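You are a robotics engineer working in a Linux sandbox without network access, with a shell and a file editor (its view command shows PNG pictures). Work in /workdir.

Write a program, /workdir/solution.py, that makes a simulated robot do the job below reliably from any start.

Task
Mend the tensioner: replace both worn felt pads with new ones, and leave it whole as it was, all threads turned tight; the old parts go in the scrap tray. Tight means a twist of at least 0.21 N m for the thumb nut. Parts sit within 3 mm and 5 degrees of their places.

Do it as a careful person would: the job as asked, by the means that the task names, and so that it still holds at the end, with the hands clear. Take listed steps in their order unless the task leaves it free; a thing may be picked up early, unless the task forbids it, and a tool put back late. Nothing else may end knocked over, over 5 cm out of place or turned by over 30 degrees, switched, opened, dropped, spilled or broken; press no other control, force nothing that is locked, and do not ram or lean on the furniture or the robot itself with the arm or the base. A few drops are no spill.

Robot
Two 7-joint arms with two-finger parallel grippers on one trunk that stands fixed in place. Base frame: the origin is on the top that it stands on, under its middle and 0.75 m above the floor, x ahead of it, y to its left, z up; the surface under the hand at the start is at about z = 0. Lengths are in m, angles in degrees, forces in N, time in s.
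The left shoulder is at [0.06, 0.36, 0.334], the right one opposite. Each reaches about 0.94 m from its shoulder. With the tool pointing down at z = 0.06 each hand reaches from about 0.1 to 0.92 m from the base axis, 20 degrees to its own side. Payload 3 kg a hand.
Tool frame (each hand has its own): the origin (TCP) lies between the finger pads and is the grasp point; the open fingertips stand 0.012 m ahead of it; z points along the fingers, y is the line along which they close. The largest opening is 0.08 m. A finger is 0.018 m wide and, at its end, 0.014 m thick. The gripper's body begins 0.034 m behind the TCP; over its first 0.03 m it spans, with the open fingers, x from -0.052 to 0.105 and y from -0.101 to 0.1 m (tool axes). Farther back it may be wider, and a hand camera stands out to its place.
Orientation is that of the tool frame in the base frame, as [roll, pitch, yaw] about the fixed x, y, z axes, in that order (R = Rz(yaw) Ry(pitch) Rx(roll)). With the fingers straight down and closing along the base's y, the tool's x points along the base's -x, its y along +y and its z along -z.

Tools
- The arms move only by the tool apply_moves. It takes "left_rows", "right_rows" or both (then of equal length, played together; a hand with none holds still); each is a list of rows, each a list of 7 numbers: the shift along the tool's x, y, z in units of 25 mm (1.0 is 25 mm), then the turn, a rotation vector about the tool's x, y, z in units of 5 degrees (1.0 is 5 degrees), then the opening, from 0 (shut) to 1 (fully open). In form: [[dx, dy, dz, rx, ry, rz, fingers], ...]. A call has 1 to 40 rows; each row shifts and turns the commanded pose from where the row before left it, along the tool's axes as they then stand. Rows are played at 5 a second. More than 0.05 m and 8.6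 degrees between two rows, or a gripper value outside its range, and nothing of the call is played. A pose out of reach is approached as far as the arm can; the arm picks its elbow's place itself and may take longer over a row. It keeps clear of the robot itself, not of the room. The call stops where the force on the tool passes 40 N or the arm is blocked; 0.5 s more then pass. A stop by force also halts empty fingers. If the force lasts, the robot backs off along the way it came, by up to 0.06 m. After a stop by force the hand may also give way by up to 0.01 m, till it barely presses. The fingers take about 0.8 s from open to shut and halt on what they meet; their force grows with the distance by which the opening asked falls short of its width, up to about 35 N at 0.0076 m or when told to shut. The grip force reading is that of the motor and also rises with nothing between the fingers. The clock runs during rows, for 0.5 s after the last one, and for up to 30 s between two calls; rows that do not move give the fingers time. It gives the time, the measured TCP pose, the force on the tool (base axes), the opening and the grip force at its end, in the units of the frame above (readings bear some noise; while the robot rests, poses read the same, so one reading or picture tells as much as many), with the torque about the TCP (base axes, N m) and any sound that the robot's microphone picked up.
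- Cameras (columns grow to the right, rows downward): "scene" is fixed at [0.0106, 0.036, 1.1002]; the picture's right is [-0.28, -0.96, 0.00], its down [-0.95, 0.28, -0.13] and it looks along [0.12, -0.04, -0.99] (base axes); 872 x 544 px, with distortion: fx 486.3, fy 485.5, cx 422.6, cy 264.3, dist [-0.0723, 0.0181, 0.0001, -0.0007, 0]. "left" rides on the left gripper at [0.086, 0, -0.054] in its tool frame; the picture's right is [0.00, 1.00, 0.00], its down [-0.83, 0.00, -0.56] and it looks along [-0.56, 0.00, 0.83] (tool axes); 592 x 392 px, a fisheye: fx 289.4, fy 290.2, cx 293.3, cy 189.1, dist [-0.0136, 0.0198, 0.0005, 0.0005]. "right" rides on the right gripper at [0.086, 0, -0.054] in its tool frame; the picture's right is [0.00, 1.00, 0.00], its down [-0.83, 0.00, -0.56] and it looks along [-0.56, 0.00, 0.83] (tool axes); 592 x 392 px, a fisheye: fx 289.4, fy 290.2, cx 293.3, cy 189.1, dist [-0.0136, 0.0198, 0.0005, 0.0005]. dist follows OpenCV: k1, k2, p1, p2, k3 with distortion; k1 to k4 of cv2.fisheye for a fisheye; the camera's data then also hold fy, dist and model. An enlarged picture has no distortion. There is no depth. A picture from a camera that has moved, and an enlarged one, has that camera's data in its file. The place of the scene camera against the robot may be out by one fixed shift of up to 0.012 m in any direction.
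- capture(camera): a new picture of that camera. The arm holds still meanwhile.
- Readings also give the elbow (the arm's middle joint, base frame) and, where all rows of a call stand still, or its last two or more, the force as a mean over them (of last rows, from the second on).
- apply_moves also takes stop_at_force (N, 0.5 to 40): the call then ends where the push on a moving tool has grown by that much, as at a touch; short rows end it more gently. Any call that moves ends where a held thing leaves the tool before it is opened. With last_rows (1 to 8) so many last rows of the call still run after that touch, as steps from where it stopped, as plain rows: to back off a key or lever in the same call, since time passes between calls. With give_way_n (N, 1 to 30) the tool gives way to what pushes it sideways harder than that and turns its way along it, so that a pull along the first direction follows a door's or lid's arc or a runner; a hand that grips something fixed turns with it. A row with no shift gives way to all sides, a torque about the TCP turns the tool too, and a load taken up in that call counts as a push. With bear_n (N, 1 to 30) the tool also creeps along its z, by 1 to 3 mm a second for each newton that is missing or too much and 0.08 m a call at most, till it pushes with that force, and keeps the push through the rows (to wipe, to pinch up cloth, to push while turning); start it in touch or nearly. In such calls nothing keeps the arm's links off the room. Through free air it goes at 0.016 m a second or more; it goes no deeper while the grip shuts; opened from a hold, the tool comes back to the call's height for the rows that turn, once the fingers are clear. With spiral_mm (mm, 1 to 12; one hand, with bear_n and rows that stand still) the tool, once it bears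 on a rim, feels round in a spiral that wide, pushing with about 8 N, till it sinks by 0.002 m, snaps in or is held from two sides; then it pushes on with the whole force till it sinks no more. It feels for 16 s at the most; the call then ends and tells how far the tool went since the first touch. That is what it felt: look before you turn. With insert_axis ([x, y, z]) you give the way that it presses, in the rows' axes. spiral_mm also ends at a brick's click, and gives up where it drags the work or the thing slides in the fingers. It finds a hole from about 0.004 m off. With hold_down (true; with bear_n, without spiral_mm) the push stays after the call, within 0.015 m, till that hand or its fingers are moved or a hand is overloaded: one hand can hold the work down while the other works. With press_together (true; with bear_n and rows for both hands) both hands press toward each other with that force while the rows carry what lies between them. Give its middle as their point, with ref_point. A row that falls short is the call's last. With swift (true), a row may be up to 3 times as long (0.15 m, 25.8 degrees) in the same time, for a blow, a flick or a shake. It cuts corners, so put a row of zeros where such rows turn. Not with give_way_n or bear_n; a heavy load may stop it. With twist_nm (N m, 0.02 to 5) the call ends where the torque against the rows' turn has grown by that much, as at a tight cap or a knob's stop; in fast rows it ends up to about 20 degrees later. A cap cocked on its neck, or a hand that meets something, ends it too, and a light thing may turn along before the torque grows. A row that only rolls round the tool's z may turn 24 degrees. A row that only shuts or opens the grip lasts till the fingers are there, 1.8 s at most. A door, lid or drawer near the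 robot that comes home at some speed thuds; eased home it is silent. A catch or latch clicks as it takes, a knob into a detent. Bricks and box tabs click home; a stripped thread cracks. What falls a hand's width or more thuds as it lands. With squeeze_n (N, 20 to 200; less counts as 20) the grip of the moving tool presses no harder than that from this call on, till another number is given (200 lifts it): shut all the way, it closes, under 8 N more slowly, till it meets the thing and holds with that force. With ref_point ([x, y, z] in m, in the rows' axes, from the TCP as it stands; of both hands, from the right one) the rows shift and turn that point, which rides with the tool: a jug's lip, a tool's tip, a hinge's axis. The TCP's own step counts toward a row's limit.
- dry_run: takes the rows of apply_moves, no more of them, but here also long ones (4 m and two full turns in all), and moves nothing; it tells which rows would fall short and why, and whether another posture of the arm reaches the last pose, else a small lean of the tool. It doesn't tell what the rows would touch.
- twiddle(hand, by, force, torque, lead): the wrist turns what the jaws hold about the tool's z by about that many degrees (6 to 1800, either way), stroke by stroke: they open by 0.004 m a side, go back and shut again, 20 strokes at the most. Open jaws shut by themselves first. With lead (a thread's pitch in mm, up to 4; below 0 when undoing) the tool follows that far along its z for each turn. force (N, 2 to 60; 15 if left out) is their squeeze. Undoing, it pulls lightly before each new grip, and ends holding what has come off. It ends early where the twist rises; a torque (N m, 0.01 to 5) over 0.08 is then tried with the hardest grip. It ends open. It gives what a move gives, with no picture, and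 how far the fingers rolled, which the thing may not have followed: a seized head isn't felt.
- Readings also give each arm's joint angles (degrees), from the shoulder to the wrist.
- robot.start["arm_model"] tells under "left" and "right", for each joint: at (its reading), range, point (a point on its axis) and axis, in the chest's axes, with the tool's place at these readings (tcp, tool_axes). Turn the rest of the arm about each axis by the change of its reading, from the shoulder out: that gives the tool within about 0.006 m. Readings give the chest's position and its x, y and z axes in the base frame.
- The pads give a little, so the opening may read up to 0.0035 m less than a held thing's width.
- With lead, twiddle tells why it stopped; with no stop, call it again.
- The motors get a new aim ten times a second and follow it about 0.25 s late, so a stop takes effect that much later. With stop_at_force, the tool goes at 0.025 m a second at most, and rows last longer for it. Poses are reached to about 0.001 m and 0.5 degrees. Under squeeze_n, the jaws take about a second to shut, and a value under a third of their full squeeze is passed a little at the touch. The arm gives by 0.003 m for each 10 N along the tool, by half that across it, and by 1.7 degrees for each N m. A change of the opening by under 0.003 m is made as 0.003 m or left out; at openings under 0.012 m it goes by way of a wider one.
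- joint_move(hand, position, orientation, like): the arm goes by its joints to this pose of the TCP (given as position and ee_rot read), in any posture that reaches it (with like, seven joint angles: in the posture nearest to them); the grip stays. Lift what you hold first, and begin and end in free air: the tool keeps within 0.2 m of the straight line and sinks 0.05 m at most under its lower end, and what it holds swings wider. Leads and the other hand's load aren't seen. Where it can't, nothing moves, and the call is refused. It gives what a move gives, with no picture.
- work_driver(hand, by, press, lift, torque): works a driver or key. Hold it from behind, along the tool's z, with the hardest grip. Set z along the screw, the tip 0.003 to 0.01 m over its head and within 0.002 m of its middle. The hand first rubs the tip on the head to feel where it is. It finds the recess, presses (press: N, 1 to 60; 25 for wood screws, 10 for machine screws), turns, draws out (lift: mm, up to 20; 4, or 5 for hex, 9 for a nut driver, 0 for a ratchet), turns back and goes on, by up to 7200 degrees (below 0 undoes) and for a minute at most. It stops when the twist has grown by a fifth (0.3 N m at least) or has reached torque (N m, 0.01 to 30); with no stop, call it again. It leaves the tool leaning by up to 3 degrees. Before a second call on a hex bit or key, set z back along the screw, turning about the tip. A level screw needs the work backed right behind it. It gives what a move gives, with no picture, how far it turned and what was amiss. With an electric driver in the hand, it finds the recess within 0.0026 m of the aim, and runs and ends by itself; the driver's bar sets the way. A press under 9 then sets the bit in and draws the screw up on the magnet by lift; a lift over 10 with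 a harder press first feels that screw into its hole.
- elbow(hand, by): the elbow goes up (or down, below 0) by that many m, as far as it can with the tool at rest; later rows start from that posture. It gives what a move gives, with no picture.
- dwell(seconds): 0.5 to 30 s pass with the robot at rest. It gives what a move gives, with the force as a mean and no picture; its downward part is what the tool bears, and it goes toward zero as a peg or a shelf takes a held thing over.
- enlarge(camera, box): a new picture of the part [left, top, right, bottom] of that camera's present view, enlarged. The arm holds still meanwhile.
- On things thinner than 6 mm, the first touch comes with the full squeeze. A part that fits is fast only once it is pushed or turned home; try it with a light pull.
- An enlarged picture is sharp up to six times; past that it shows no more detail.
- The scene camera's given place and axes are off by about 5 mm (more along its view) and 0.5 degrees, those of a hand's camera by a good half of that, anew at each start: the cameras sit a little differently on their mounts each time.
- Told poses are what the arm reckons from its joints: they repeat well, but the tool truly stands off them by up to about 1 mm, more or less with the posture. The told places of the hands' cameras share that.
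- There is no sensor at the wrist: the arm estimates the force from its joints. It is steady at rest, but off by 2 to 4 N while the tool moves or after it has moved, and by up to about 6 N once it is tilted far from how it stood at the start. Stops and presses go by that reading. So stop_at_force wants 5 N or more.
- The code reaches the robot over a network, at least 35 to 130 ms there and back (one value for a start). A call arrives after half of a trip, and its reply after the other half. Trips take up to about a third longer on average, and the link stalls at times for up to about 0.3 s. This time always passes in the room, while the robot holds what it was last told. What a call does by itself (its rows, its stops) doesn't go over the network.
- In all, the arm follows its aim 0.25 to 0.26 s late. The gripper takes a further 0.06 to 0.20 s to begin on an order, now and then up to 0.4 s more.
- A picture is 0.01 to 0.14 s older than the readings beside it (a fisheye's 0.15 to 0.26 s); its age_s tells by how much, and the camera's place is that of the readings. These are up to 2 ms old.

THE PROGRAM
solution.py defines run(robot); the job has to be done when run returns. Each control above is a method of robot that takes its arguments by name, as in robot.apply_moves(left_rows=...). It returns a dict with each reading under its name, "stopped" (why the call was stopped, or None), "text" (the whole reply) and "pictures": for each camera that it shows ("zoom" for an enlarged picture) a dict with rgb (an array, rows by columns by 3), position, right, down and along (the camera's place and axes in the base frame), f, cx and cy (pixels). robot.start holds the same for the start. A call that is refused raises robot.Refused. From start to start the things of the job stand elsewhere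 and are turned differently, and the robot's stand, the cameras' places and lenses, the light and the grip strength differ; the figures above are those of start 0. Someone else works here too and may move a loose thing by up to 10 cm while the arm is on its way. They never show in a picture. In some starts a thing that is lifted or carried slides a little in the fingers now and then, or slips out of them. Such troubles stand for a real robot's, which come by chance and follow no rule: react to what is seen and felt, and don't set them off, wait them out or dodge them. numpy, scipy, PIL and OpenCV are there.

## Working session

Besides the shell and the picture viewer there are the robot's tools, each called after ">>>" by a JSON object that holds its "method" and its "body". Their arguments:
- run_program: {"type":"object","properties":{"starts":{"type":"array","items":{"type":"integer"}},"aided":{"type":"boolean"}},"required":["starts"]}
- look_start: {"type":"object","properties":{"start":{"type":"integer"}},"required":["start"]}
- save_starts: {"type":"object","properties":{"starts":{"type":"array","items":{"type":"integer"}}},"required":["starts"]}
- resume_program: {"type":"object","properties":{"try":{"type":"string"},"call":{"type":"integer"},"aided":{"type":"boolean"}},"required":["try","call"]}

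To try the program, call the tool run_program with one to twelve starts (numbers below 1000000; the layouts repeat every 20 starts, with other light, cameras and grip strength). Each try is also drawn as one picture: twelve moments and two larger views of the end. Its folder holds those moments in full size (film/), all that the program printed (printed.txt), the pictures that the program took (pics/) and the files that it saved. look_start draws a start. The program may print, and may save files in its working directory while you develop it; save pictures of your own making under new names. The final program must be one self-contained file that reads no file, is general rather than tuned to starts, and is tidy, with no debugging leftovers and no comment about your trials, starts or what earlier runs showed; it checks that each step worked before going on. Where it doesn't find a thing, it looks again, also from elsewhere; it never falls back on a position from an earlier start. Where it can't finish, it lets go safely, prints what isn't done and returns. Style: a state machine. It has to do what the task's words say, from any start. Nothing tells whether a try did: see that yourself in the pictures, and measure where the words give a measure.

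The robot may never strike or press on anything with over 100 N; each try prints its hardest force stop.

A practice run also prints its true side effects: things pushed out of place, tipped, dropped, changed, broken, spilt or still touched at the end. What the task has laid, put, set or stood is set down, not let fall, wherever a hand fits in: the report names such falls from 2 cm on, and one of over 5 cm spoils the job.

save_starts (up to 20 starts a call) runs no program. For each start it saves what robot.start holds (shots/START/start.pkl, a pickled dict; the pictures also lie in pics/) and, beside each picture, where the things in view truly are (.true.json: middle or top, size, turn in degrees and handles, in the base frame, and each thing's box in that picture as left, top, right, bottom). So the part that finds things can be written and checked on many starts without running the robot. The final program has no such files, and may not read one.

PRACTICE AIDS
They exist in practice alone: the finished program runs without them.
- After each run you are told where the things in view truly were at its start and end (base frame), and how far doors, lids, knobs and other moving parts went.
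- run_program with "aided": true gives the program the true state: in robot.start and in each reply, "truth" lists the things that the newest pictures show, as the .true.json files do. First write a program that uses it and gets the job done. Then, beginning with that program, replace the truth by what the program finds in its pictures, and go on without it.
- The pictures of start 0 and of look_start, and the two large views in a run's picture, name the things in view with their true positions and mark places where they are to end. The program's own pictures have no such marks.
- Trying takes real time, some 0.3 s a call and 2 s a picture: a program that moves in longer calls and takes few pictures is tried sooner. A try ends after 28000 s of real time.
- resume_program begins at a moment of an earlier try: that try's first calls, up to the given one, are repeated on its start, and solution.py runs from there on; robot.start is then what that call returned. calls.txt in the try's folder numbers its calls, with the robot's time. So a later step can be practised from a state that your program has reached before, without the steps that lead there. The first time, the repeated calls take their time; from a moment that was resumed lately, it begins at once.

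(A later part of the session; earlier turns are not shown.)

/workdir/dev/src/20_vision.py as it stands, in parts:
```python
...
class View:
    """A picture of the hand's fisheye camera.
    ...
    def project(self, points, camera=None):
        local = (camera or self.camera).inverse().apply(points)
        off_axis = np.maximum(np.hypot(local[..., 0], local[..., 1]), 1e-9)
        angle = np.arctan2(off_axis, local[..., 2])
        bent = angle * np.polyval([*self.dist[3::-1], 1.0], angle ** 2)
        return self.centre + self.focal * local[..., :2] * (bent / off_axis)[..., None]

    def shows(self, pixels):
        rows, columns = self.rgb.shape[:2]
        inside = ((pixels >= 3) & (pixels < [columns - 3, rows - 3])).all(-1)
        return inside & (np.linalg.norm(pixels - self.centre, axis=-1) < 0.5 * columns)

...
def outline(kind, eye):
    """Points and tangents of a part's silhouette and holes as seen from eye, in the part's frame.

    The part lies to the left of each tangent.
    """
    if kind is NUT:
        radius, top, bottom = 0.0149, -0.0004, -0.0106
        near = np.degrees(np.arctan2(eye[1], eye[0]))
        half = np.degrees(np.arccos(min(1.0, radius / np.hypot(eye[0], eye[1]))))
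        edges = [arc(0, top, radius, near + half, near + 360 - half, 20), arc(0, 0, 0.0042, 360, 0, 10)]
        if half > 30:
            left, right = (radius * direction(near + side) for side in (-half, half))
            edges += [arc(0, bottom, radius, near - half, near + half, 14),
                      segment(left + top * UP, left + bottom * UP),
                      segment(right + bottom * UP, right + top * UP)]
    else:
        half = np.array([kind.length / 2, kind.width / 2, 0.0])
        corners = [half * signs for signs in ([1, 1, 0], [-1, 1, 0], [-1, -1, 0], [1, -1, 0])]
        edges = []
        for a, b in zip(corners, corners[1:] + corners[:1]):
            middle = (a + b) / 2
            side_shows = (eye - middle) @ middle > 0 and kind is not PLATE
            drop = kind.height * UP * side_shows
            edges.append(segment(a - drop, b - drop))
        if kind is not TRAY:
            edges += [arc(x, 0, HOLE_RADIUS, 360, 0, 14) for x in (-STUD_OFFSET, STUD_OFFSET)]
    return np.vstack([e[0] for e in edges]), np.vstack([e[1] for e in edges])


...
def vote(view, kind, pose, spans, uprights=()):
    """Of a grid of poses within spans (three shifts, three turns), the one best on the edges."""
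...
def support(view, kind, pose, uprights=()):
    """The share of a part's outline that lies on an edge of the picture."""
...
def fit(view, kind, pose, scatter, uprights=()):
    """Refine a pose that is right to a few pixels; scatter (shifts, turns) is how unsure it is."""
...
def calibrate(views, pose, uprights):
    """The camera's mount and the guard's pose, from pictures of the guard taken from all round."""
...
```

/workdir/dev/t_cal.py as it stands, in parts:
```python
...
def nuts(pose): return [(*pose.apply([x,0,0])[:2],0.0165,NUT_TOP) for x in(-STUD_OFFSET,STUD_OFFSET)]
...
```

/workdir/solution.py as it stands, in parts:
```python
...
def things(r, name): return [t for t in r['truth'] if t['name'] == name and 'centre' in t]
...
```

```bash
cd /workdir/dev/src; cat > 00_head.py <<'E'
"""Mend the wire tensioner: replace its two worn felt pads.

The right arm does the work, guided by its hand camera; the left arm is put out of the way.
Lengths are in metres and angles in degrees unless a name says otherwise.
"""
from dataclasses import dataclass, replace
from itertools import islice, product

import cv2
import numpy as np
from scipy.spatial.transform import Rotation


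E
cat > 10_parts.py <<'E'
# ---------------------------------------------------------------------------------------------
# The parts
# ---------------------------------------------------------------------------------------------

@dataclass(frozen=True)
class Kind:
    """Size and look of a part. Its frame lies in the middle of its top, x along its length."""
    name: str
    length: float
    width: float
    height: float
    colour: str
    grip_height: float = 0.0    # of the TCP over its top
    soft: bool = False


NUT = Kind('thumb nut', 0.030, 0.030, 0.016, 'yellow', 0.001)
GUARD = Kind('wire guard', 0.102, 0.044, 0.008, 'yellow', 0.0055)
PLATE = Kind('pressure plate', 0.094, 0.036, 0.008, 'grey', 0.0055)
NEW_PAD = Kind('new pad', 0.088, 0.028, 0.010, 'grey', 0.0045, soft=True)
WORN_PAD = Kind('worn pad', 0.088, 0.028, 0.010, 'grey', 0.0045, soft=True)
TRAY = Kind('scrap tray', 0.150, 0.130, 0.028, 'red')

WORN_STACK = [WORN_PAD, WORN_PAD, PLATE, GUARD]
MENDED_STACK = [NEW_PAD, NEW_PAD, PLATE, GUARD]

STUD_OFFSET = 0.032
STUD_TOP = 0.081
HOLE_RADIUS = 0.0048
BASE_TOP = 0.010
PEDESTAL_TOP = 0.028
GUARD_TOP = 0.064
NUT_TOP = 0.080
TRAY_FLOOR = 0.004
TRAY_WALL = 0.004
BENCH = (-0.16, 0.70, -0.62, 0.62)

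UP = np.array([0.0, 0.0, 1.0])


def turn(axes, degrees):
    return Rotation.from_euler(axes, degrees, degrees=True).as_matrix()


def wrap(degrees, around=0.0, period=360.0):
    return around + (degrees - around + period / 2) % period - period / 2


def direction(degrees):
    return np.array([np.cos(np.radians(degrees)), np.sin(np.radians(degrees)), 0.0])


def apart(a, b):
    """Distance between two points as seen from above."""
    return float(np.hypot(a[0] - b[0], a[1] - b[1]))


def lattice(xs, ys, zs):
    return np.stack(np.meshgrid(xs, ys, zs, indexing='ij'), -1).reshape(-1, 3)


@dataclass(frozen=True, eq=False)
class Frame:
    """A position and an orientation."""
    p: np.ndarray
    R: np.ndarray

    @staticmethod
    def level(x, y, z, yaw=0.0):
        return Frame(np.array([x, y, z], float), turn('z', yaw))

    def __matmul__(self, other):
        return Frame(self.p + self.R @ other.p, self.R @ other.R)

    def inverse(self):
        return Frame(-self.R.T @ self.p, self.R.T)

    def apply(self, points):
        return np.asarray(points) @ self.R.T + self.p

    def nudged(self, step):
        """This frame after a shift and a rotation vector (radians) along its own axes."""
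        return self @ Frame(np.array(step[:3], float), Rotation.from_rotvec(step[3:6]).as_matrix())

    def at_height(self, z):
        return Frame(np.array([self.p[0], self.p[1], z]), self.R)

    def facing(self, yaw):
        """This frame, or the same turned end for end if that lies nearer to a yaw."""
        return self @ Frame.level(0, 0, 0, wrap(self.yaw, yaw, 180) - self.yaw)

    @property
    def yaw(self):
        return float(np.degrees(np.arctan2(self.R[1, 0], self.R[0, 0])))

    @property
    def angle(self):
        return float(np.degrees(Rotation.from_matrix(self.R).magnitude()))


@dataclass(eq=False)
class Part:
    kind: Kind
    pose: Frame


E
python - <<'E'
s=open('20_vision.py').read()
s=s.replace("side_shows = (eye - middle) @ middle > 0 and kind is not PLATE","side_shows = (eye - middle) @ middle > 0 and kind not in (PLATE, TRAY)")
open('20_vision.py','w').write(s)
E
cat > 25_find.py <<'E'
def ground_grid(z, cell):
    """The points of a level grid over the bench, x along the first axis."""
    xs, ys = np.arange(BENCH[0], BENCH[1], cell), np.arange(BENCH[2], BENCH[3], cell)
    return lattice(xs, ys, [z]).reshape(len(xs), len(ys), 3)


def plan_view(view, grid):
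    """The picture laid onto a grid: red and blue over green, and where the picture tells them."""
    pixels = view.project(grid)
    colours = view.colours(pixels) + 4
    ray = view.camera.p - grid
    told = view.shows(pixels) & (ray[..., 2] > 0.3 * np.linalg.norm(ray, axis=-1))
    return colours[..., 0] / colours[..., 1], colours[..., 2] / colours[..., 1], told


def has_colour(colour, red, blue):
    if colour == 'yellow':
        return (red > 1.3) & (blue < 0.68)
    if colour == 'red':
        return (red > 2.1) & (blue > 0.72)
    if colour == 'grey':
        return (red > 1.2) & (red < 2.1) & (blue > 0.72) & (blue < 1.2)
    return (np.abs(np.log(red)) < 0.16) & (np.abs(np.log(blue)) < 0.11)


def mat_colour(view):
    """The commonest tint of the bench in front of the robot."""
    grid = ground_grid(0.0, 0.005)
    red, blue, told = plan_view(view, grid)
    told &= (np.abs(grid[..., 0] - 0.25) < 0.17) & (np.abs(grid[..., 1]) < 0.3)
    return np.array([np.median(red[told]), 1.0, np.median(blue[told])])


def stencil(kind, yaw, cell):
    """A filter that answers 1 to a patch of this part's shape with nothing like it round it."""
    half = int((np.hypot(kind.length, kind.width) / 2 + 0.014) / cell)
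    x, y = np.meshgrid(*[np.arange(-half, half + 1) * cell] * 2, indexing='ij')
    cos, sin, _ = direction(yaw)
    if kind is NUT:
        outside = np.hypot(x, y) - kind.width / 2
    else:
        along, across = np.abs(x * cos + y * sin), np.abs(y * cos - x * sin)
        outside = np.maximum(along - kind.length / 2, across - kind.width / 2)
    inner, ring = outside < 0, (outside > 0.005) & (outside < 0.012)
    return (inner / inner.sum() - ring / ring.sum()).astype(np.float32)


def patches(view, kind, top):
    """Rough poses of the patches in a picture that have a part's colour and size, best first."""
    cell = 0.004 if kind is TRAY else 0.002
    grid = ground_grid(top - kind.height / 3, cell)
    red, blue, told = plan_view(view, grid)
    alike = (has_colour(kind.colour, red, blue) & told).astype(np.float32)
    best, best_yaw = np.zeros(alike.shape, np.float32), np.zeros(alike.shape, np.float32)
    for yaw in [-90] if kind is NUT else np.arange(-180, 0, 7.5):
        answer = cv2.filter2D(alike, -1, stencil(kind, yaw, cell), borderType=cv2.BORDER_CONSTANT)
        best_yaw[answer > best] = yaw
        best = np.maximum(best, answer)
    found = []
    while len(found) < 8 and best.max() > 0.45:
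        at = np.unravel_index(best.argmax(), best.shape)
        found.append(Frame.level(*grid[at][:2], top, float(best_yaw[at])))
        local = np.abs(found[-1].inverse().apply(grid))
        best[(local[..., 0] < 0.85 * kind.length) & (local[..., 1] < 0.85 * kind.width)] = 0
    return found


def top_colours(view, kind, pose):
    """The colours along a part's top, between its holes."""
    points = lattice(np.linspace(-0.22, 0.22, 21) * kind.length, np.linspace(-0.3, 0.3, 7) * kind.width, [0])
    return np.median(view.colours(view.project(pose.apply(points))).reshape(21, 7, 3), axis=1) + 4


def is_grooved(colours):
    """Whether the dark groove that the wire has worn runs across the middle."""
    green = colours[:, 1]
    return green[6:15].min() < 0.8 * min(np.median(green[:6]), np.median(green[15:]))


def looks_like(view, kind, pose):
    colours = top_colours(view, kind, pose)
    red, _, blue = np.median(colours / colours[:, 1:2], axis=0)
    if kind.colour == 'grey' and is_grooved(colours) != (kind is WORN_PAD):
        return False
    return bool(has_colour(kind.colour, red, blue))


def snap_level(view, kind, guess, span, uprights=()):
    """The level pose near a guess in which a part's outline lies best on the picture's edges."""
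    spin = 0 if kind is NUT else 1
    pose = vote(view, kind, guess, (span, span, 0, 0, 0, 6 * spin), uprights)
    pose = vote(view, kind, pose, (0.002, 0.002, 0, 0, 0, 2 * spin), uprights)
    return fit(view, kind, pose, (0.003, 0.003, 0, 0, 0, 3 * spin), uprights)


def is_there(view, kind, pose, uprights=(), least=0.7):
    return support(view, kind, pose, uprights) > least and looks_like(view, kind, pose)


def find(view, kind, top, least, uprights=lambda pose: ()):
    """The poses of the parts of a kind that lie level in a picture, their tops at that height."""
    poses = (snap_level(view, kind, guess, 0.012, uprights(guess)) for guess in patches(view, kind, top))
    return [pose for pose in poses if is_there(view, kind, pose, uprights(pose), least)]


def studs(site):
    return [site.apply([x, 0, 0]) for x in (STUD_OFFSET, -STUD_OFFSET)]


def bare_studs(site):
    return [(x, y, 0.0058, STUD_TOP) for x, y, _ in studs(site)]


def studs_with_nuts(site):
    return [(x, y, 0.0165, NUT_TOP) for x, y, _ in studs(site)]


E
cat > 30_arm.py <<'E'
# ---------------------------------------------------------------------------------------------
# Moving
# ---------------------------------------------------------------------------------------------

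SHOULDER = np.array([0.06, -0.36, 0.334])
WIDE_OPEN = 0.08


class Trouble(Exception):
    """A step did not go as it should."""


@dataclass(frozen=True, eq=False)
class Stance:
    """How the hand stands: pointing down with the tool's x along heading, leant by pitch and roll.

    The heading is not wrapped, so that it also tells how far the wrist is wound.
    """
    p: np.ndarray
    heading: float
    pitch: float = 0.0
    roll: float = 0.0
    opening: float = WIDE_OPEN

    @staticmethod
    def of(frame, opening, near):
        roll, pitch, yaw = Rotation.from_matrix(frame.R).as_euler('xyz', degrees=True)
        return Stance(frame.p, wrap(yaw, near), -pitch, wrap(roll - 180), opening)

    @property
    def angles(self):
        return np.array([self.heading, self.pitch, self.roll])

    @property
    def frame(self):
        return Frame(self.p, turn('xyz', [180 + self.roll, -self.pitch, self.heading]))

    def at_height(self, z):
        return replace(self, p=np.array([self.p[0], self.p[1], z]))

    def raised(self, rise):
        return replace(self, p=self.p + rise * UP)

    def toward(self, goal, share):
        angles = self.angles + share * (goal.angles - self.angles)
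        return Stance(self.p + share * (goal.p - self.p), *angles, goal.opening)


def steps(start, path, shift, swing):
    """The stances on the way from start through those of a path, no farther apart than given."""
    for goal in path:
        count = max(np.linalg.norm(goal.p - start.p) / shift, np.abs(goal.angles - start.angles).sum() / swing)
        count = max(1, int(np.ceil(count - 1e-6)))
        yield from (start.toward(goal, (k + 1) / count) for k in range(count))
        start = goal


def natural_heading(point):
    """The middle of the wrist's range for work at a point."""
    return np.degrees(np.arctan2(point[1] - SHOULDER[1], point[0] - SHOULDER[0])) - 135


def may_reach(stance):
    """A quick test that spares the robot's own one where it is sure to fail."""
    wrist = stance.frame.apply([0, 0, -0.207])
    return 0.27 < apart(wrist, SHOULDER) < 0.82 and abs(stance.heading - natural_heading(wrist)) < 150


class Arm:
    """One arm. It keeps track of the commanded stance, from which all rows count."""

    def __init__(self, robot, side):
        self.robot, self.side, self.reading = robot, side, robot.start
        self.stance = Stance.of(self.frame, self.read('opening'), -180)

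    def read(self, name):
        return self.reading[f'{self.side}_{name}']

    @property
    def frame(self):
        return Frame(np.array(self.read('position')), turn('xyz', self.read('ee_rot')))

    def rows(self, stances):
        rows = []
        for before, after in zip([self.stance, *stances], stances):
            change = before.frame.inverse() @ after.frame
            spin = Rotation.from_matrix(change.R).as_rotvec(degrees=True)
            rows.append(np.round([*change.p / 0.025, *spin / 5, min(1.0, after.opening / WIDE_OPEN)], 6).tolist())
        return {f'{self.side}_rows': rows}

    def reaches(self, path):
        rows = self.rows(list(steps(self.stance, path, 0.08, 30))[:40])
        return f'{self.side} hand would fall short' not in self.robot.dry_run(**rows)

    def play(self, path, shift=0.04, swing=8.0, **options):
        """Go through the stances of a path. Returns why the arm stopped early, or None."""
        way = steps(self.stance, path, shift, swing)
        while stances := list(islice(way, 40)):
            self.reading = self.robot.apply_moves(**self.rows(stances), **options)
            stop = self.reading['stopped']
            error = stances[-1].frame.inverse() @ self.frame
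            if not stop and 'bear_n' not in options and (np.linalg.norm(error.p) > 0.008 or error.angle > 4):
                stop = 'the arm fell short'
            if stop or 'bear_n' in options:
                headings = [stance.heading for stance in (self.stance, *stances)]
                self.stance = Stance.of(self.frame, stances[-1].opening, (min(headings) + max(headings)) / 2)
                return stop
            self.stance = stances[-1]
        return None

    def move(self, *path, **options):
        stop = self.play(path, **options)
        if stop:
            raise Trouble(stop)

    def settle(self, goal):
        """Go to a stance and take out what the reading shows it to be off."""
        self.move(goal)
        for _ in range(4):
            error = goal.frame.inverse() @ self.frame
            if np.linalg.norm(error.p) < 0.0009 and error.angle < 0.8:
                break
            self.stance = goal.toward(Stance.of(self.frame, goal.opening, goal.heading), 0.65)
            self.move(goal)

    def feel(self, z, force=6.0, shift=0.003):
        """Go straight up or down to a height. Returns False if the tool met something first."""
        start = self.stance
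        stop = self.play([start.at_height(z)], shift, stop_at_force=force)
        if stop and 'as was asked' not in stop:
            raise Trouble(stop)
        if stop:
            self.stance = start.at_height(self.frame.p[2])
        return not stop

    def feel_round(self, force, radius_mm):
        """Press down and circle until what the hand holds sinks."""
        self.play([self.stance] * 3, bear_n=force, spiral_mm=radius_mm)

    def fingers(self, opening):
        self.stance = replace(self.stance, opening=opening)
        before = self.stance
        if self.play([self.stance]):
            self.stance = before.toward(self.stance, 1.0)


E
cat > 40_bench.py <<'E'
# ---------------------------------------------------------------------------------------------
# Room on the bench
# ---------------------------------------------------------------------------------------------

TALL = 0.28
PALM = np.vstack([lattice(np.linspace(-0.052, 0.052, 9), np.linspace(-0.101, 0.101, 15), [-0.034]),
                  lattice(np.linspace(0.065, 0.105, 4), np.linspace(-0.035, 0.035, 6), [-0.034]),
                  lattice([-0.06, 0, 0.06, 0.12], [-0.105, -0.05, 0, 0.05, 0.105], [-0.07]),
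                  lattice([-0.07, 0, 0.07], [-0.07, 0, 0.07], [-0.12, -0.17, -0.22, -0.28])])


def hand_points(opening):
    """Points on the skin of the hand, in the tool frame."""
    tip = lattice([-0.009, 0, 0.009], opening / 2 + np.array([0, 0.007, 0.014]), [0.012])
    link = lattice([-0.01, 0.01], [opening / 2], [0]) + np.array([[[0, 0.02, -0.008]], [[0, 0.032, -0.02]]])
    finger = np.vstack([tip, *link])
    return np.vstack([finger, finger * [1, -1, 1], PALM])


def underside(kind, grown=0.0):
    """Points over the bottom of a part, in its own frame."""
    xs, ys = (np.linspace(-half, half, int(half / 0.005) + 2)
              for half in (kind.length / 2 + grown, kind.width / 2 + grown))
    return lattice(xs, ys, [0.001 - kind.height])


@dataclass(frozen=True, eq=False)
class Box:
    """Something that stands on the bench, given by the middle of its top and its extent."""
    pose: Frame
    length: float
    width: float

    def covers(self, points, margin=0.0):
        local = np.abs(self.pose.inverse().apply(points))
        return (local[..., 0] < self.length / 2 + margin) & (local[..., 1] < self.width / 2 + margin)


def boxes_at(pose, sizes):
    return [Box((pose @ Frame.level(x, y, 0)).at_height(top), length, width) for x, y, top, length, width in sizes]


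def tensioner_boxes(site):
    """Base, its tabs, the stack with its studs, and the spool."""
    return boxes_at(site, [(0, 0.0485, BASE_TOP, 0.140, 0.177), (0, 0, BASE_TOP, 0.188, 0.030),
                           (0, 0, 0.090, 0.102, 0.044), (0, 0.085, 0.088, 0.076, 0.076)])


def tray_boxes(tray):
    """Floor and walls."""
    x, y = (TRAY.length - TRAY_WALL) / 2, (TRAY.width - TRAY_WALL) / 2
    return boxes_at(tray, [(0, 0, TRAY_FLOOR, TRAY.length, TRAY.width),
                           *[(side * x, 0, TRAY.height, TRAY_WALL, TRAY.width) for side in (-1, 1)],
                           *[(0, side * y, TRAY.height, TRAY.length, TRAY_WALL) for side in (-1, 1)]])


class Bench:
    """How tall things on the bench can be at most: space through which the mat was seen is free."""
    CELL = 0.005

    def __init__(self):
        self.grid = ground_grid(0.0, self.CELL)
        self.heights = np.full(self.grid.shape[:2], TALL, np.float32)

    def add(self, view):
        for z in (0.0, 0.03, 0.06, 0.09, 0.13, 0.18):
            red, blue, told = plan_view(view, self.grid + z * UP)
            free = cv2.erode(np.uint8(told & has_colour('mat', red, blue)), np.ones((3, 3)))
            self.heights[(free > 0) & (self.heights > z)] = z

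    def cells(self, points):
        index = np.rint((points[:, :2] - self.grid[0, 0, :2]) / self.CELL).astype(int)
        return tuple(np.clip(index, 0, np.array(self.heights.shape) - 1).T)

    def lies_open(self, kind, pose):
        """Whether there is bare mat round a part, as there is not round a picture of one."""
        rim = underside(kind, 0.025)
        rim = rim[~Box(Frame.level(0, 0, 0), kind.length, kind.width).covers(rim, 0.02)]
        return np.mean(self.heights[self.cells(pose.apply(rim))] < 0.05) > 0.4


class Room:
    """The free space over a bench on which these boxes stand; ignored ones are about to be moved."""

    def __init__(self, bench, boxes, ignored=()):
        self.bench, self.boxes = bench, boxes
        heights = bench.heights.copy()
        for box in [*boxes, *ignored]:
            heights[box.covers(bench.grid, 0.018)] = 0
        heights = cv2.morphologyEx(heights, cv2.MORPH_OPEN, np.ones((3, 3)))
        self.heights = cv2.dilate(heights, np.ones((3, 3)))

    def has(self, points):
        if (points[:, 2] < self.heights[self.bench.cells(points)]).any():
            return False
        for box in self.boxes:
            low = points[points[:, 2] < box.pose.p[2]]
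            if len(low) and box.covers(low, 0.004).any():
                return False
        return True

    def takes(self, stance, load):
        """Whether the hand fits in here, together with the points of its load."""
        return self.has(stance.frame.apply(np.vstack([hand_points(stance.opening), load])))


E
```

```text
(no output)
```

```bash
cd /workdir/dev/src; python - <<'E'
s=open('30_arm.py').read()
a=s.index("    def fingers(self, opening):")
s=s[:a]+'''    def fingers(self, opening):
        self.play([replace(self.stance, opening=opening)])


'''
open('30_arm.py','w').write(s)
s=open('40_bench.py').read()
s=s.replace('''def hand_points(opening):
    """Points on the skin of the hand, in the tool frame."""''','''def finger_points(opening):
    """Points on the skin of the fingers, in the tool frame."""''').replace("finger * [1, -1, 1], PALM])","finger * [1, -1, 1]])")
s=s.replace('''        return self.has(stance.frame.apply(np.vstack([hand_points(stance.opening), load])))
''','''        tool = stance.frame
        palm = tool.apply(PALM) - 0.004 * UP
        ends = tool.apply(np.vstack([finger_points(stance.opening), load]))
        return palm[:, 2].min() > 0.008 and self.has(np.vstack([palm, ends]))
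''')
s=s.replace('''def boxes_at(pose''','''def box_of(part):
    return Box(part.pose, part.kind.length, part.kind.width)


def boxes_at(pose''')
open('40_bench.py','w').write(s)
E
cat > 45_plan.py <<'E'
# ---------------------------------------------------------------------------------------------
# Choosing grasps, places and ways
# ---------------------------------------------------------------------------------------------

TRAVEL = 0.12       # TCP height for carrying parts about
HIGH = 0.31         # TCP height from which the hand clears all on the bench
NEAR = 0.035        # the last of a descent goes by feel
NO_LOAD = np.zeros((0, 3))


def plain_hold(kind):
    """The frame of a part in the tool frame when it is held squarely by its middle."""
    return Frame(kind.grip_height * UP, turn('x', 180))


def shut_on(kind):
    """Felt is only pinched, since it binds on the studs when squeezed hard."""
    return kind.width - 0.003 if kind.soft else 0.0


@dataclass(frozen=True)
class Grasp:
    """A way to take hold of a part: off its middle, askew to it, with the hand leant."""
    along: float = 0.0
    skew: float = 0.0
    pitch: float = 0.0
    flip: float = 0.0

    @property
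    def awkwardness(self):
        return abs(self.along) / 0.012 + abs(self.skew) / 12 + abs(self.pitch) / 8 + self.flip / 400

    def stance(self, part):
        kind, pose = part.kind, part.pose @ Frame.level(0, 0, 0, self.flip)
        skew, pitch = np.radians([abs(self.skew), abs(self.pitch)])
        dip = 0.012 * (np.cos(pitch) - 1) + 0.009 * np.sin(pitch)
        point = pose.apply([self.along, 0, 0]) + (kind.grip_height + dip) * UP
        opening = kind.width / np.cos(skew) + 0.018 * np.tan(skew) + 0.016
        return Stance(point, wrap(pose.yaw + self.skew, natural_heading(point)), self.pitch, 0.0, opening)

    def hold(self, part):
        """The part's frame in the tool frame once the fingers have shut and squared it."""
        stance = self.stance(part)
        middle = stance.p - self.along * direction(stance.heading)
        return stance.frame.inverse() @ Frame.level(*middle[:2], part.pose.p[2], stance.heading)


def grasps(part):
    """All ways to take a part that lies loose, the plainest first."""
    pitches = (0, 10, -10, 20, -20, 30, 38)
    if part.kind is NUT:
        options = product([0], [0], pitches, range(0, 360, 15))
    else:
        options = product((0, 0.012, -0.012, 0.024, -0.024, 0.035, -0.035),
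                          (0, 15, -15, 30, -30, 45, -45), pitches, (0, 180))
    ranked = sorted((Grasp(*option) for option in options), key=lambda grasp: grasp.awkwardness)
    return [grasp for grasp in ranked if grasp.stance(part).opening <= WIDE_OPEN]


def parking_places(kind, site, room):
    """Poses on the bare mat with room to spare for a part, the nearest to the tensioner first."""
    spots = lattice(np.arange(0.12, 0.6, 0.015), np.arange(-0.45, 0.4, 0.015), [kind.height])
    spots = [spot for spot in spots if 0.33 < apart(spot, SHOULDER) < 0.68]
    elbow_room = underside(kind, 0.035)
    for spot in sorted(spots, key=lambda spot: apart(spot, site.p)):
        for yaw in (-90, -180, 0):
            pose = Frame.level(*spot, yaw)
            if room.has(pose.apply(elbow_room)):
                yield pose


def tray_places(tray, floors):
    """Poses in the tray for a pad, the plainest first.

    The tray may stand too near the shoulder for an upright hand, so the pad may also be tipped.
    """
    options = product(floors, (0, 90), (0.023, -0.023, 0.012, -0.012, 0), (0, 0.012, -0.012),
                      (0, 8, -8, 14, -14, 20, -20), (0, 10, -10, 20, -20, 30), (0, 180))
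    options = sorted(options, key=lambda o: (o[0], abs(o[4]) + 1.6 * abs(o[5]) - 400 * abs(o[2]) + 200 * abs(o[3])))
    for floor, yaw, across, along, roll, pitch, flip in options:
        pose = tray.facing(-90) @ Frame.level(0, 0, 0, yaw) @ Frame.level(along, across, 0, flip)
        pose = pose @ Frame(np.zeros(3), turn('xy', [roll, -pitch]))
        lowest = pose.at_height(0).apply(underside(WORN_PAD))[:, 2].min()
        yield pose.at_height(floor + 0.001 - lowest)


def ways(here, goal, hub):
    """Ways to a stance: straight, by way of the tensioner, or over everything."""
    hub = replace(hub, opening=goal.opening)
    turned = replace(hub, heading=goal.heading)
    yield [goal]
    yield [turned, goal]
    yield [replace(hub, heading=here.heading), turned, goal]
    over = [goal.at_height(max(HIGH, goal.p[2])), goal]
    yield [here.at_height(max(HIGH, here.p[2])), *over]
    yield [hub, hub.at_height(HIGH), *over]


def hover_over(goal):
    """Where the hand waits above a stance: straight up at first, then back along its lean."""
    near, axis = goal.raised(NEAR), goal.frame.R[:, 2]
    return replace(near, p=near.p + axis * max(0.0, TRAVEL - near.p[2]) / axis[2])


E
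cat > 50_job.py <<'E'
# ---------------------------------------------------------------------------------------------
# The job
# ---------------------------------------------------------------------------------------------

LOOKOUTS = [Stance(np.array(point), heading, pitch) for point, heading, pitch in (
    ([0.36, -0.20, 0.36], -90, 12), ([0.27, 0.10, 0.31], -90, 12), ([0.24, 0.24, 0.31], -90, 20),
    ([0.22, 0.12, 0.31], 0, 12), ([0.24, 0.10, 0.31], -200, 20), ([0.40, -0.25, 0.31], -200, 12),
    ([0.36, -0.15, 0.31], -20, 12))]
LEFT_ARM_AWAY = dict(position=[0.522, 0.399, 0.676], orientation=[-173.1, -1.0, 179.6],
                     like=[60, -8, -60, 70, 0, 115, 0])

TO_UNDO, OFF, TO_TIGHTEN, TIGHT = 'to undo', 'off', 'to tighten', 'tight'
HALF_TURNS = 13                 # from where a nut's thread takes until it is home
LEAD = 0.000625                 # of half a turn
UNDO_FROM, TIGHTEN_FROM = -160, 20
LEAST_TWIST, AMPLE_TWIST = 0.25, 0.42
PATIENCE = 20


class Job:
    """The state machine. Each state is a method that returns the next state."""

    def __init__(self, robot):
        self.robot, self.arm, self.bench = robot, Arm(robot, 'right'), Bench()
        self.mount, self.mat = np.zeros(6), None
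        self.site = self.tray = None
        self.stack = list(WORN_STACK)
        self.nuts, self.half_turns = [TO_UNDO, TO_UNDO], [HALF_TURNS, HALF_TURNS]
        self.idle_twist = []
        self.loose, self.scrap = [], []     # parts on the bench; poses of pads in the tray's frame
        self.held = self.hold = None        # the kind in the hand, and its frame in the tool's
        self.astray = None                  # a kind that may have stayed on the studs
        self.tour = iter(LOOKOUTS)
        self.resume = self.make_room

    def run(self):
        state, troubles = self.make_room, 0
        while state:
            try:
                state = state()
            except (Trouble, self.robot.Refused) as trouble:
                troubles += 1
                print(f'Trouble in {state.__name__}: {trouble}')
                state = self.recover if troubles < PATIENCE else self.give_up

    # ----- states: getting ready

    def make_room(self):
        left = Arm(self.robot, 'left') if self.resume == self.make_room else None
        left.move(left.stance.at_height(0.45), replace(left.stance, p=np.array([0.50, 0.40, 0.60])))
        self.robot.joint_move(hand='left', **LEFT_ARM_AWAY)
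        self.arm.move(self.arm.stance.at_height(0.42), replace(LOOKOUTS[0].at_height(0.42), heading=-135))
        self.resume = self.survey
        return self.survey

    def survey(self):
        """Find the tensioner by its guard, seen alike from two places."""
        views = []
        for lookout in LOOKOUTS:
            self.arm.move(lookout)
            views.append(self.look())
            for guard in find(views[-1], GUARD, GUARD_TOP, 0.5, studs_with_nuts)[:1]:
                self.arm.move(Stance(guard.at_height(HIGH).p + [-0.02, 0.03, 0], -90, 12))
                views.append(self.look())
                for again in find(views[-1], GUARD, GUARD_TOP, 0.6, studs_with_nuts):
                    if apart(guard.p, again.p) < 0.025:
                        self.site, self.views = again.facing(-90), views
                        return self.measure
        raise Trouble('the tensioner is not in sight')

    def measure(self):
        """Look at the guard from all round, for its exact place and the camera's."""
        views = []
        for swing, z in ((0, 0.22), (-80, 0.13), (0, 0.12), (80, 0.13)):
            self.arm.move(Stance(self.site.at_height(z).p, self.site.yaw + swing))
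            views.append(self.look())
        mount, site = calibrate(views, self.site, studs_with_nuts)
        if min(support(view, GUARD, site, studs_with_nuts(site)) for view in views) < 0.75:
            raise Trouble('the guard could not be measured')
        self.mount, self.site = mount, site
        for view in [*self.views, views[0]][::-1]:
            view.camera = view.told.nudged(mount)
            self.note_tray(view)
            self.note(view, NEW_PAD)
        self.resume = self.decide
        return self.decide

    def decide(self):
        if self.held is WORN_PAD:
            return self.discard
        if self.held is not None:
            if self.held is not self.wanted or not self.holds_squarely():
                return self.set_aside
            return self.start_nut if self.held is NUT else self.fit_part
        if TO_UNDO in self.nuts:
            return self.undo_nut
        if TO_TIGHTEN in self.nuts:
            return self.tighten_nut
        if self.wanted is not None:
            return self.fetch
        return self.lift_off if self.stack != MENDED_STACK[:len(self.stack)] else self.inspect

    # ----- states: taking apart

    def undo_nut(self):
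        stud = self.nuts.index(TO_UNDO)
        self.reach_nut(stud, UNDO_FROM)
        for _ in range(HALF_TURNS + 8):
            self.grip_nut(stud, UNDO_FROM)
            self.arm.move(replace(self.arm.stance, heading=UNDO_FROM + 180), swing=22.5)
            self.half_turns[stud] = max(-1, self.half_turns[stud] - 1)
            if self.half_turns[stud] < 0 and self.arm.feel(self.arm.stance.p[2] + 0.008, 8, 0.002):
                self.nuts[stud], self.held, self.hold = OFF, NUT, plain_hold(NUT)
                self.rise()
                return self.set_aside
        raise Trouble('a thumb nut does not come off')

    def lift_off(self):
        part = Part(self.stack[-1], self.seat(self.stack))
        self.go(Grasp().stance(part).at_height(TRAVEL))
        if not self.sits(self.look(), self.stack):
            self.astray = self.stack.pop()
            raise Trouble(f'the {part.kind.name} is not seen on the stack')
        self.astray = self.stack.pop()
        self.take(part, Grasp(), STUD_TOP + 0.012)
        return self.decide

    def set_aside(self):
        kind, room = self.held, self.room()
        way, goal = self.plan(room, map(self.stance_for, parking_places(kind, self.site, room)))
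        self.arm.move(*way)
        part = Part(kind, goal.frame @ self.hold)
        self.put_down(goal)
        self.loose.append(part)
        if not self.sight(part, self.look()):
            raise Trouble(f'the {kind.name} is not where it was put')
        return self.decide

    def discard(self):
        if self.tray is None:
            self.look_about(lambda view: self.note_tray(view))
        for _ in range(3):
            planned = self.tray
            floors = [TRAY_FLOOR + level * WORN_PAD.height for level in range(len(self.scrap) + 1)]
            way, goal = self.plan(self.room(), map(self.stance_for, tray_places(planned, floors)))
            self.arm.move(*way)
            if not self.note_tray(self.look()):
                self.tray = None
                return self.discard
            if apart(self.tray.p, planned.p) < 0.004 and abs(self.tray.yaw - planned.yaw) < 3:
                break
        pad = goal.frame @ self.hold
        self.put_down(goal)
        view = self.look()
        self.note_tray(view)
        for seen in patches(view, WORN_PAD, pad.p[2]):
            if apart(seen.p, pad.p) < 0.02 and self.in_tray(seen):
                self.scrap.append(self.tray.inverse() @ seen)
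                return self.decide
        raise Trouble('the worn pad is not seen in the tray')

    # ----- states: putting together

    def fetch(self):
        kind = self.wanted
        part = next((part for part in self.loose if part.kind is kind), None)
        if part is None:
            self.look_about(lambda view: self.note(view, kind))
            return self.fetch
        options = {grasp.stance(part): grasp for grasp in grasps(part)}
        try:
            way, goal = self.plan(self.room(part), options)
        except Trouble:
            self.loose.remove(part)
            raise
        self.arm.move(*way)
        planned = part.pose
        for stance in (way[-1], None):
            if stance is None:
                self.arm.move(options[goal].stance(part).raised(NEAR))
            view = self.look()
            if not self.sight(part, view) or apart(part.pose.p, planned.p) > 0.012:
                self.note(view, kind)
                self.arm.move(way[-1])
                return self.fetch
        self.loose.remove(part)
        self.take(part, options[goal], part.pose.p[2] + 0.02)
        self.tour = iter(LOOKOUTS)
        return self.decide

    def fit_part(self):
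        """Lower the held part over the studs."""
        kind = self.held
        seat = self.seat([*self.stack, kind])
        above = seat.at_height(STUD_TOP + kind.height + 0.012)
        self.go(self.stance_for(seat).at_height(TRAVEL))
        self.arm.move(self.stance_for(above))
        self.check_hold()
        if not self.holds_squarely():
            self.rise()
            return self.set_aside
        self.astray = kind
        self.arm.settle(self.stance_for(above))
        home = self.stance_for(seat).p[2]
        for _ in range(3):
            if self.arm.feel(home - (0.0005 if kind.soft else 0.004), shift=0.002):
                break
            if self.arm.frame.p[2] < home + 0.002:
                break
            self.arm.feel_round(8, 3)
        if self.arm.frame.p[2] > home + 0.003:
            raise Trouble(f'the {kind.name} does not go down on the studs')
        self.let_go()
        self.arm.feel(STUD_TOP + 0.014, 10, 0.005)
        self.arm.move(Grasp().stance(Part(kind, seat)).at_height(TRAVEL))
        if not self.sits(self.look(), [*self.stack, kind]):
            raise Trouble(f'the {kind.name} does not sit in its place')
        self.stack.append(kind)
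        self.astray = None
        return self.decide

    def start_nut(self):
        stud = self.nuts.index(OFF)
        seat = Frame.level(*studs(self.site)[stud][:2], NUT_TOP + HALF_TURNS * LEAD, TIGHTEN_FROM)
        self.go(self.stance_for(seat).at_height(TRAVEL))
        self.check_hold()
        if not self.holds_squarely():
            return self.set_aside
        goal = self.stance_for(seat)
        self.arm.settle(goal.raised(0.015))
        if self.arm.feel(goal.p[2] - 0.006, shift=0.002):
            raise Trouble('the thumb nut met no stud')
        if self.arm.frame.p[2] > goal.p[2] + 0.004:
            self.arm.feel_round(6, 3)
        if self.arm.frame.p[2] > goal.p[2] + 0.004:
            raise Trouble('the thumb nut does not go onto its stud')
        self.let_go()
        self.nuts[stud], self.half_turns[stud] = TO_TIGHTEN, 0
        return self.tighten_nut

    def tighten_nut(self):
        stud = self.nuts.index(TO_TIGHTEN)
        self.reach_nut(stud, TIGHTEN_FROM)
        tight = False
        while not tight and self.half_turns[stud] < HALF_TURNS + 8:
            self.grip_nut(stud, TIGHTEN_FROM)
            end = replace(self.arm.stance, heading=TIGHTEN_FROM - 180)
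            if self.half_turns[stud] < HALF_TURNS - 2 and not self.arm.play([end], swing=22.5, twist_nm=0.3):
                self.idle_twist.append(self.arm.read('moment')[2])
            else:
                tight = self.turn_by_feel(end)
            self.half_turns[stud] += not tight
        if not tight or self.half_turns[stud] < HALF_TURNS - 4:
            self.nuts[stud], self.half_turns[stud] = TO_UNDO, min(self.half_turns[stud], HALF_TURNS) * tight
            raise Trouble('a thumb nut does not run home on its thread')
        self.nuts[stud] = TIGHT
        self.arm.fingers(NUT.width + 0.01)
        self.rise()
        return self.decide

    def inspect(self):
        """Try the first nut again now that the second bears too, and look the whole over."""
        self.nuts[0] = TO_TIGHTEN
        self.tighten_nut()
        self.go(Stance(self.site.at_height(TRAVEL).p, self.site.yaw))
        if not is_there(self.look(), GUARD, self.site, studs_with_nuts(self.site)):
            raise Trouble('the guard is not seen in its place')
        self.go(LOOKOUTS[0])
        print('The tensioner is mended.')

    # ----- states: when something has gone wrong

    def recover(self):
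        if self.resume != self.decide:
            self.arm.move(self.arm.stance.at_height(max(HIGH, self.arm.stance.p[2])))
            return self.resume
        if self.held is not None and self.held.soft:
            self.arm.fingers(0.0)
        if self.held is None or self.arm.read('opening') < 0.012:
            self.held = None
            self.arm.fingers(min(WIDE_OPEN, max(0.04, self.arm.read('opening') + 0.01)))
        self.rise()
        if self.held is not None:
            return self.set_aside
        return self.decide if self.astray is None else self.sound_stack

    def sound_stack(self):
        """Feel how high the stack is, to learn whether the last part handled is still on the studs."""
        kind = self.astray
        self.go(Stance(self.site.at_height(TRAVEL).p, self.site.yaw, opening=0.0))
        self.arm.feel(max(0.046, self.seat(self.stack).p[2] + 0.010), 8)
        top = self.arm.frame.p[2] - 0.012
        self.rise()
        if abs(top - self.seat([*self.stack, kind]).p[2]) < 0.003:
            self.stack.append(kind)
        elif top > self.seat([*self.stack, kind]).p[2]:
            part = Part(kind, self.site.at_height(top))
            self.arm.move(Grasp().stance(part).at_height(TRAVEL))
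            self.take(part, Grasp(), STUD_TOP + 0.012)
        self.astray = None
        return self.decide

    def give_up(self):
        try:
            if self.held is not None:
                self.rise()
                self.set_aside()
        except (Trouble, self.robot.Refused):
            self.arm.play([self.arm.stance.at_height(0.012)], 0.004, stop_at_force=6)
        self.arm.fingers(min(WIDE_OPEN, self.arm.read('opening') + 0.02))
        self.arm.play([self.arm.stance.at_height(HIGH)])
        print(f'Not finished. On the studs: {", ".join(kind.name for kind in self.stack) or "nothing"}; '
              f'thumb nuts: {" and ".join(self.nuts)}; worn pads in the tray: {len(self.scrap)} of 2.')

    # ----- what is known

    @property
    def wanted(self):
        """The kind of part to be brought next, if any."""
        if self.stack.count(WORN_PAD) + len(self.scrap) < 2:
            return WORN_PAD
        if self.stack == MENDED_STACK:
            return NUT if OFF in self.nuts else None
        return MENDED_STACK[len(self.stack)] if self.stack == MENDED_STACK[:len(self.stack)] else None

    def seat(self, stack):
        """The pose of the top part of a stack."""
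        return self.site.at_height(PEDESTAL_TOP + sum(kind.height for kind in stack))

    def fixed_boxes(self):
        return tensioner_boxes(self.site) + (tray_boxes(self.tray) if self.tray else [])

    def room(self, but=None):
        scrap = [Part(WORN_PAD, self.tray @ pose) for pose in self.scrap if self.tray]
        boxes = self.fixed_boxes() + [box_of(part) for part in self.loose + scrap if part is not but]
        return Room(self.bench, boxes, [box_of(but)] if but else [])

    def in_tray(self, pose):
        return bool(Box(self.tray, TRAY.length, TRAY.width).covers(pose.apply(underside(WORN_PAD))).all())

    def holds_squarely(self):
        slide = plain_hold(self.held).inverse() @ self.hold
        return abs(slide.p[0]) < 0.006 and abs(slide.p[2]) < 0.003 and slide.angle < 4

    def stance_for(self, pose):
        """How the hand must stand for the part that it holds to have a pose."""
        tool = pose @ self.hold.inverse()
        return Stance.of(tool, self.arm.stance.opening, natural_heading(tool.p))

    # ----- looking

    def look(self):
        self.arm.play([self.arm.stance])
        picture = self.robot.capture(camera='right')['pictures']['right']
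        if self.mat is None:
            self.mat = mat_colour(View(picture, self.mount, (1, 1, 1)))
        view = View(picture, self.mount, self.mat)
        self.bench.add(view)
        return view

    def look_about(self, finds):
        """Look from one place after another until a picture shows what is sought."""
        for lookout in self.tour:
            self.go(replace(lookout, opening=self.arm.stance.opening if self.held else WIDE_OPEN))
            if finds(self.look()):
                return
        self.tour = iter(LOOKOUTS)
        raise Trouble('what is sought is nowhere in sight')

    def note(self, view, kind):
        """Remember what may be loose parts of a kind. Returns whether there were new ones."""
        count = len(self.loose)
        for guess in patches(view, kind, kind.height):
            known = [part.pose for part in self.loose] + [self.site] + [self.tray @ p for p in self.scrap if self.tray]
            if all(apart(guess.p, pose.p) > 0.025 for pose in known) and self.bench.lies_open(kind, guess):
                pose = snap_level(view, kind, guess, 0.008)
                if support(view, kind, pose) > 0.35:
                    self.loose.append(Part(kind, pose))
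        return len(self.loose) > count

    def note_tray(self, view):
        for tray in find(view, TRAY, TRAY.height, 0.55)[:1]:
            self.tray = tray.facing(self.tray.yaw if self.tray else -90)
            return True
        return False

    def sight(self, part, view):
        """Bring a loose part's pose up to date, or forget it if it is not there."""
        floor = max([box.pose.p[2] for box in self.fixed_boxes() if box.covers(part.pose.p)], default=0.0)
        pose = snap_level(view, part.kind, part.pose.at_height(floor + part.kind.height), 0.012)
        if not is_there(view, part.kind, pose):
            self.loose.remove(part)
            return False
        part.pose = pose
        return True

    def sits(self, view, stack):
        """Whether the top part of a stack is seen in its place."""
        pose = fit(view, stack[-1], self.seat(stack), (0.001, 0.001, 0.001, 0, 0, 1), bare_studs(self.site))
        return is_there(view, stack[-1], pose, bare_studs(self.site), 0.55)

    def check_hold(self):
        """Measure how the part sits in the fingers."""
        view, kind, tool = self.look(), self.held, self.arm.frame
        pose = vote(view, kind, tool @ self.hold, (0.008, 0, 0.004, 0, 8, 0))
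        pose = fit(view, kind, pose, (0.002, 0.0004, 0.002, 0.3, 2, 0 if kind is NUT else 0.3))
        if not is_there(view, kind, pose, least=0.55):
            raise Trouble(f'the {kind.name} is not seen in the fingers')
        self.hold = tool.inverse() @ pose

    # ----- doing

    def route(self, room, goal, below=()):
        """A free way in reach to a stance, from which the hand can go on to those below."""
        here = self.arm.stance
        load = NO_LOAD if self.held is None else self.hold.apply(underside(self.held))
        if not all(may_reach(stance) and room.takes(stance, load) for stance in (*below[::-1], goal)):
            return None
        free = (way for way in ways(here, goal, Stance(self.site.at_height(TRAVEL).p, self.site.yaw))
                if all(may_reach(s) and room.takes(s, load) for s in steps(here, [*way, *below], 0.02, 10)))
        return next((way for way in islice(free, 2) if self.arm.reaches([*way, *below])), None)

    def plan(self, room, goals):
        """The first of these low stances that can be reached, and the way to its hover."""
        for goal in goals:
            way = self.route(room, hover_over(goal), (goal.raised(NEAR), goal))
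            if way:
                return way, goal
        raise Trouble('there is no room for the hand')

    def go(self, goal):
        way = self.route(self.room(), goal)
        if way is None:
            raise Trouble('there is no free way')
        self.arm.move(*way)

    def rise(self):
        """Go up to the height for travel, by feel as long as the fingers are among things."""
        if not self.arm.feel(max(self.arm.stance.p[2], min(self.arm.stance.p[2] + 0.025, 0.105)), 15, 0.005):
            raise Trouble('the hand is caught')
        self.arm.move(self.arm.stance.at_height(max(TRAVEL, self.arm.stance.p[2])), shift=0.015)

    def take(self, part, grasp, clear_height):
        kind, goal = part.kind, grasp.stance(part)
        self.arm.settle(goal.raised(NEAR))
        if not self.arm.feel(goal.p[2], 8) and self.arm.frame.p[2] > goal.p[2] + 0.003:
            raise Trouble(f'the fingers met something over the {kind.name}')
        self.arm.fingers(shut_on(kind))
        if abs(self.arm.read('opening') - kind.width) > 0.006:
            raise Trouble(f'the fingers did not shut on the {kind.name}')
        self.held, self.hold = kind, grasp.hold(part)
        if not self.arm.feel(clear_height + kind.height + kind.grip_height, 15, 0.004):
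            raise Trouble(f'the {kind.name} is caught')
        self.check_hold()
        self.arm.move(replace(hover_over(goal), opening=shut_on(kind)))

    def put_down(self, goal):
        kind = self.held
        self.arm.move(goal.raised(NEAR), shift=0.02)
        self.arm.feel(goal.p[2] - (0.0005 if kind.soft else 0.004))
        if self.arm.frame.p[2] > goal.p[2] + 0.006:
            raise Trouble(f'something lies where the {kind.name} was to go')
        self.let_go()
        goal = replace(goal, opening=self.arm.stance.opening)
        self.arm.move(goal.raised(NEAR), hover_over(goal), shift=0.02)

    def let_go(self):
        self.arm.fingers(self.held.width + 0.01)
        self.held = self.hold = None

    def nut_stance(self, stud, heading):
        z = NUT_TOP + NUT.grip_height + max(0, HALF_TURNS - self.half_turns[stud]) * LEAD
        return Stance(np.array([*studs(self.site)[stud][:2], z]), heading, opening=NUT.width + 0.01)

    def reach_nut(self, stud, heading):
        goal = self.nut_stance(stud, heading)
        if np.linalg.norm(goal.p - self.arm.stance.p) > 0.008:
            self.go(goal.at_height(TRAVEL))
            self.arm.settle(goal.raised(0.025))
            if not self.arm.feel(goal.p[2], 8, 0.005):
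                raise Trouble('the fingers met something over a thumb nut')

    def grip_nut(self, stud, heading):
        """Open, swing back to the start of a stroke, and shut on the nut."""
        here, start = self.arm.stance, self.nut_stance(stud, heading)
        self.arm.move(replace(here, opening=start.opening), replace(start, heading=here.heading), start, start,
                      replace(start, opening=0.0), swing=22.5)
        if abs(self.arm.read('opening') - NUT.width) > 0.004:
            raise Trouble('the fingers did not shut on a thumb nut')

    def turn_by_feel(self, end):
        """Turn a nut on in small steps. Returns whether it came tight.

        With a weak grip the fingers ride over the knurl, and so open a little, before the twist is ample.
        """
        idle = np.median(self.idle_twist or [0.0])
        twists, narrowest = [], self.arm.read('opening')
        for stance in steps(self.arm.stance, [end], 0.01, 6):
            self.arm.move(stance)
            twists.append(self.arm.read('moment')[2] - idle)
            narrowest = min(narrowest, self.arm.read('opening'))
            rides = self.arm.read('opening') > narrowest + 0.0004
            if twists[-1] > AMPLE_TWIST or (rides and max(twists[-4:]) > LEAST_TWIST):
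                return True
        return False


def run(robot):
    Job(robot).run()
E
cd ..; cat > dbg.py <<'E'


# ======================= development only =======================
import os as _os, time as _time, pickle as _pickle, traceback as _tb
_LOG = open('log.txt', 'w')
def _log(*a): print(*a, file=_LOG, flush=True)
def _f(fr): return '(%s|%s)' % (' '.join('%.1f' % v for v in fr.p * 1000), ' '.join('%.1f' % v for v in Rotation.from_matrix(fr.R).as_euler('xyz', degrees=True)))
class _Proxy:
    def __init__(s, r): s.r = r; s.start = r.start; s.Refused = r.Refused; s.n = 0; s.t = 0; s.dry = 0; s.truth = None; s.pic = 0
    def __getattr__(s, name):
        def call(**kw):
            s.n += 1
            out = getattr(s.r, name)(**kw)
            if name == 'dry_run':
                s.dry += 1; m = out.get('right hand would fall short')
                if m: _log('   dry', s.n, m[m.index('('):][:90])
            elif name == 'capture':
                s.truth = out.get('truth'); s.pic = s.n
                if s.truth: _log('   truth', s.n, ' '.join('%s%s/%s/%s' % (t['name'].split()[0][:4], [round(v * 1000) for v in t.get('centre', t.get('top'))], t['yaw'], t.get('tilt', 0)) for t in s.truth if t['name'] not in ('leaflet', 'stock carton')).replace(', ', ','))
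            else:
                s.t = out['t']
                extra = [l for l in out['text'].split('\n') if not l.startswith(('left', 'right', 'chest', 't:', 'head', 'stopped', 'stops so'))]
                _log('   %d t%.1f' % (s.n, s.t), {k: (len(v) if k.endswith('rows') else v) for k, v in kw.items() if k in ('right_rows', 'stop_at_force', 'bear_n', 'twist_nm')}, [round(v * 1000, 1) for v in out['right_position']], out['right_ee_rot'], 'F', out['right_contact_force'], 'Mz', out['right_moment'][2], 'op', out['right_opening'], out['right_finger_force'], (out['stopped'] or '')[30:90], extra or '')
            return out
        return call
_P = None
_look = Job.look
def look(self):
    v = _look(self); v.n = _P.pic; v.tool = self.arm.frame
    return v
Job.look = look
_support = support
_SEEN = []
def support(view, kind, pose, uprights=()):
    s = _support(view, kind, pose, uprights)
    c = top_colours(view, kind, pose); r, _, b = np.median(c / c[:, 1:2], axis=0); g = c[:, 1]
    _log('  see', view.n, kind.name, _f(pose), 'sup %.2f r%.2f b%.2f g%.0f groove%.2f' % (s, r, b, np.median(g), g[6:15].min() / min(np.median(g[:6]), np.median(g[15:]))))
    _SEEN.append(dict(n=view.n, kind=kind.name, p=pose.p, R=pose.R, up=list(uprights), s=s, state=_P.state, tool=(view.tool.p, view.tool.R), truth=_P.truth if view.n == _P.pic else None))
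    return s
_check = Job.check_hold
def check_hold(self):
    _check(self); _log('  hold', self.held.name, _f(plain_hold(self.held).inverse() @ self.hold))
Job.check_hold = check_hold
def _wrap_state(name):
    f = getattr(Job, name)
    def g(self):
        _P.state = name; c0 = _time.process_time()
        _log('STATE', name, 'call', _P.n, 't%.0f' % _P.t, 'held', self.held and self.held.name, [k.name.split()[0] for k in self.stack], self.nuts, self.half_turns, 'loose', [(p.kind.name, (p.pose.p[:2] * 1000).round().tolist()) for p in self.loose], 'dry', _P.dry, 'cpu%.0f' % c0)
        if name == 'decide':
            _pickle.dump({k: v for k, v in self.__dict__.items() if k in ('mount', 'mat')} | dict(seen=_SEEN, heights=self.bench.heights), open('state.pkl', 'wb'))
        try: return f(self)
        except (Trouble, self.robot.Refused) as e:
            _log('TROUBLE', name, _P.n, str(e)[:200]); raise
    g.__name__ = name
    setattr(Job, name, g)
for _n in STATES: _wrap_state(_n)
def run(robot):
    global _P
    _P = _Proxy(robot); _P.state = ''
    job = Job(_P)
    try: job.run()
    except Exception:
        _log(_tb.format_exc()); print(_tb.format_exc()[-400:])
    _pickle.dump(dict(mount=job.mount, mat=job.mat, seen=_SEEN, heights=job.bench.heights), open('state.pkl', 'wb'))
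    _log('END t%.0f calls %d dry %d' % (_P.t, _P.n, _P.dry))
E
cat > build.sh <<'E'
#!/bin/bash
# build.sh [final]
cd /workdir/dev
cat src/*.py > /workdir/solution.py
if [ "$1" != final ]; then
  S=$(python - <<'P'
import re
s=open('/workdir/solution.py').read()
s=s[s.index('# ----- states'):s.index('# ----- what is known')]
print(re.findall(r'def (\w+)\(self\)',s))
P
)
  echo "STATES = $S" >> /workdir/solution.py; cat dbg.py >> /workdir/solution.py
fi
python -m py_compile /workdir/solution.py && python -m pyflakes /workdir/solution.py 2>/dev/null; wc -l /workdir/solution.py
E
chmod +x build.sh; ./build.sh; python --version
```

```text
1399 /workdir/solution.py
Python 3.13.15
```

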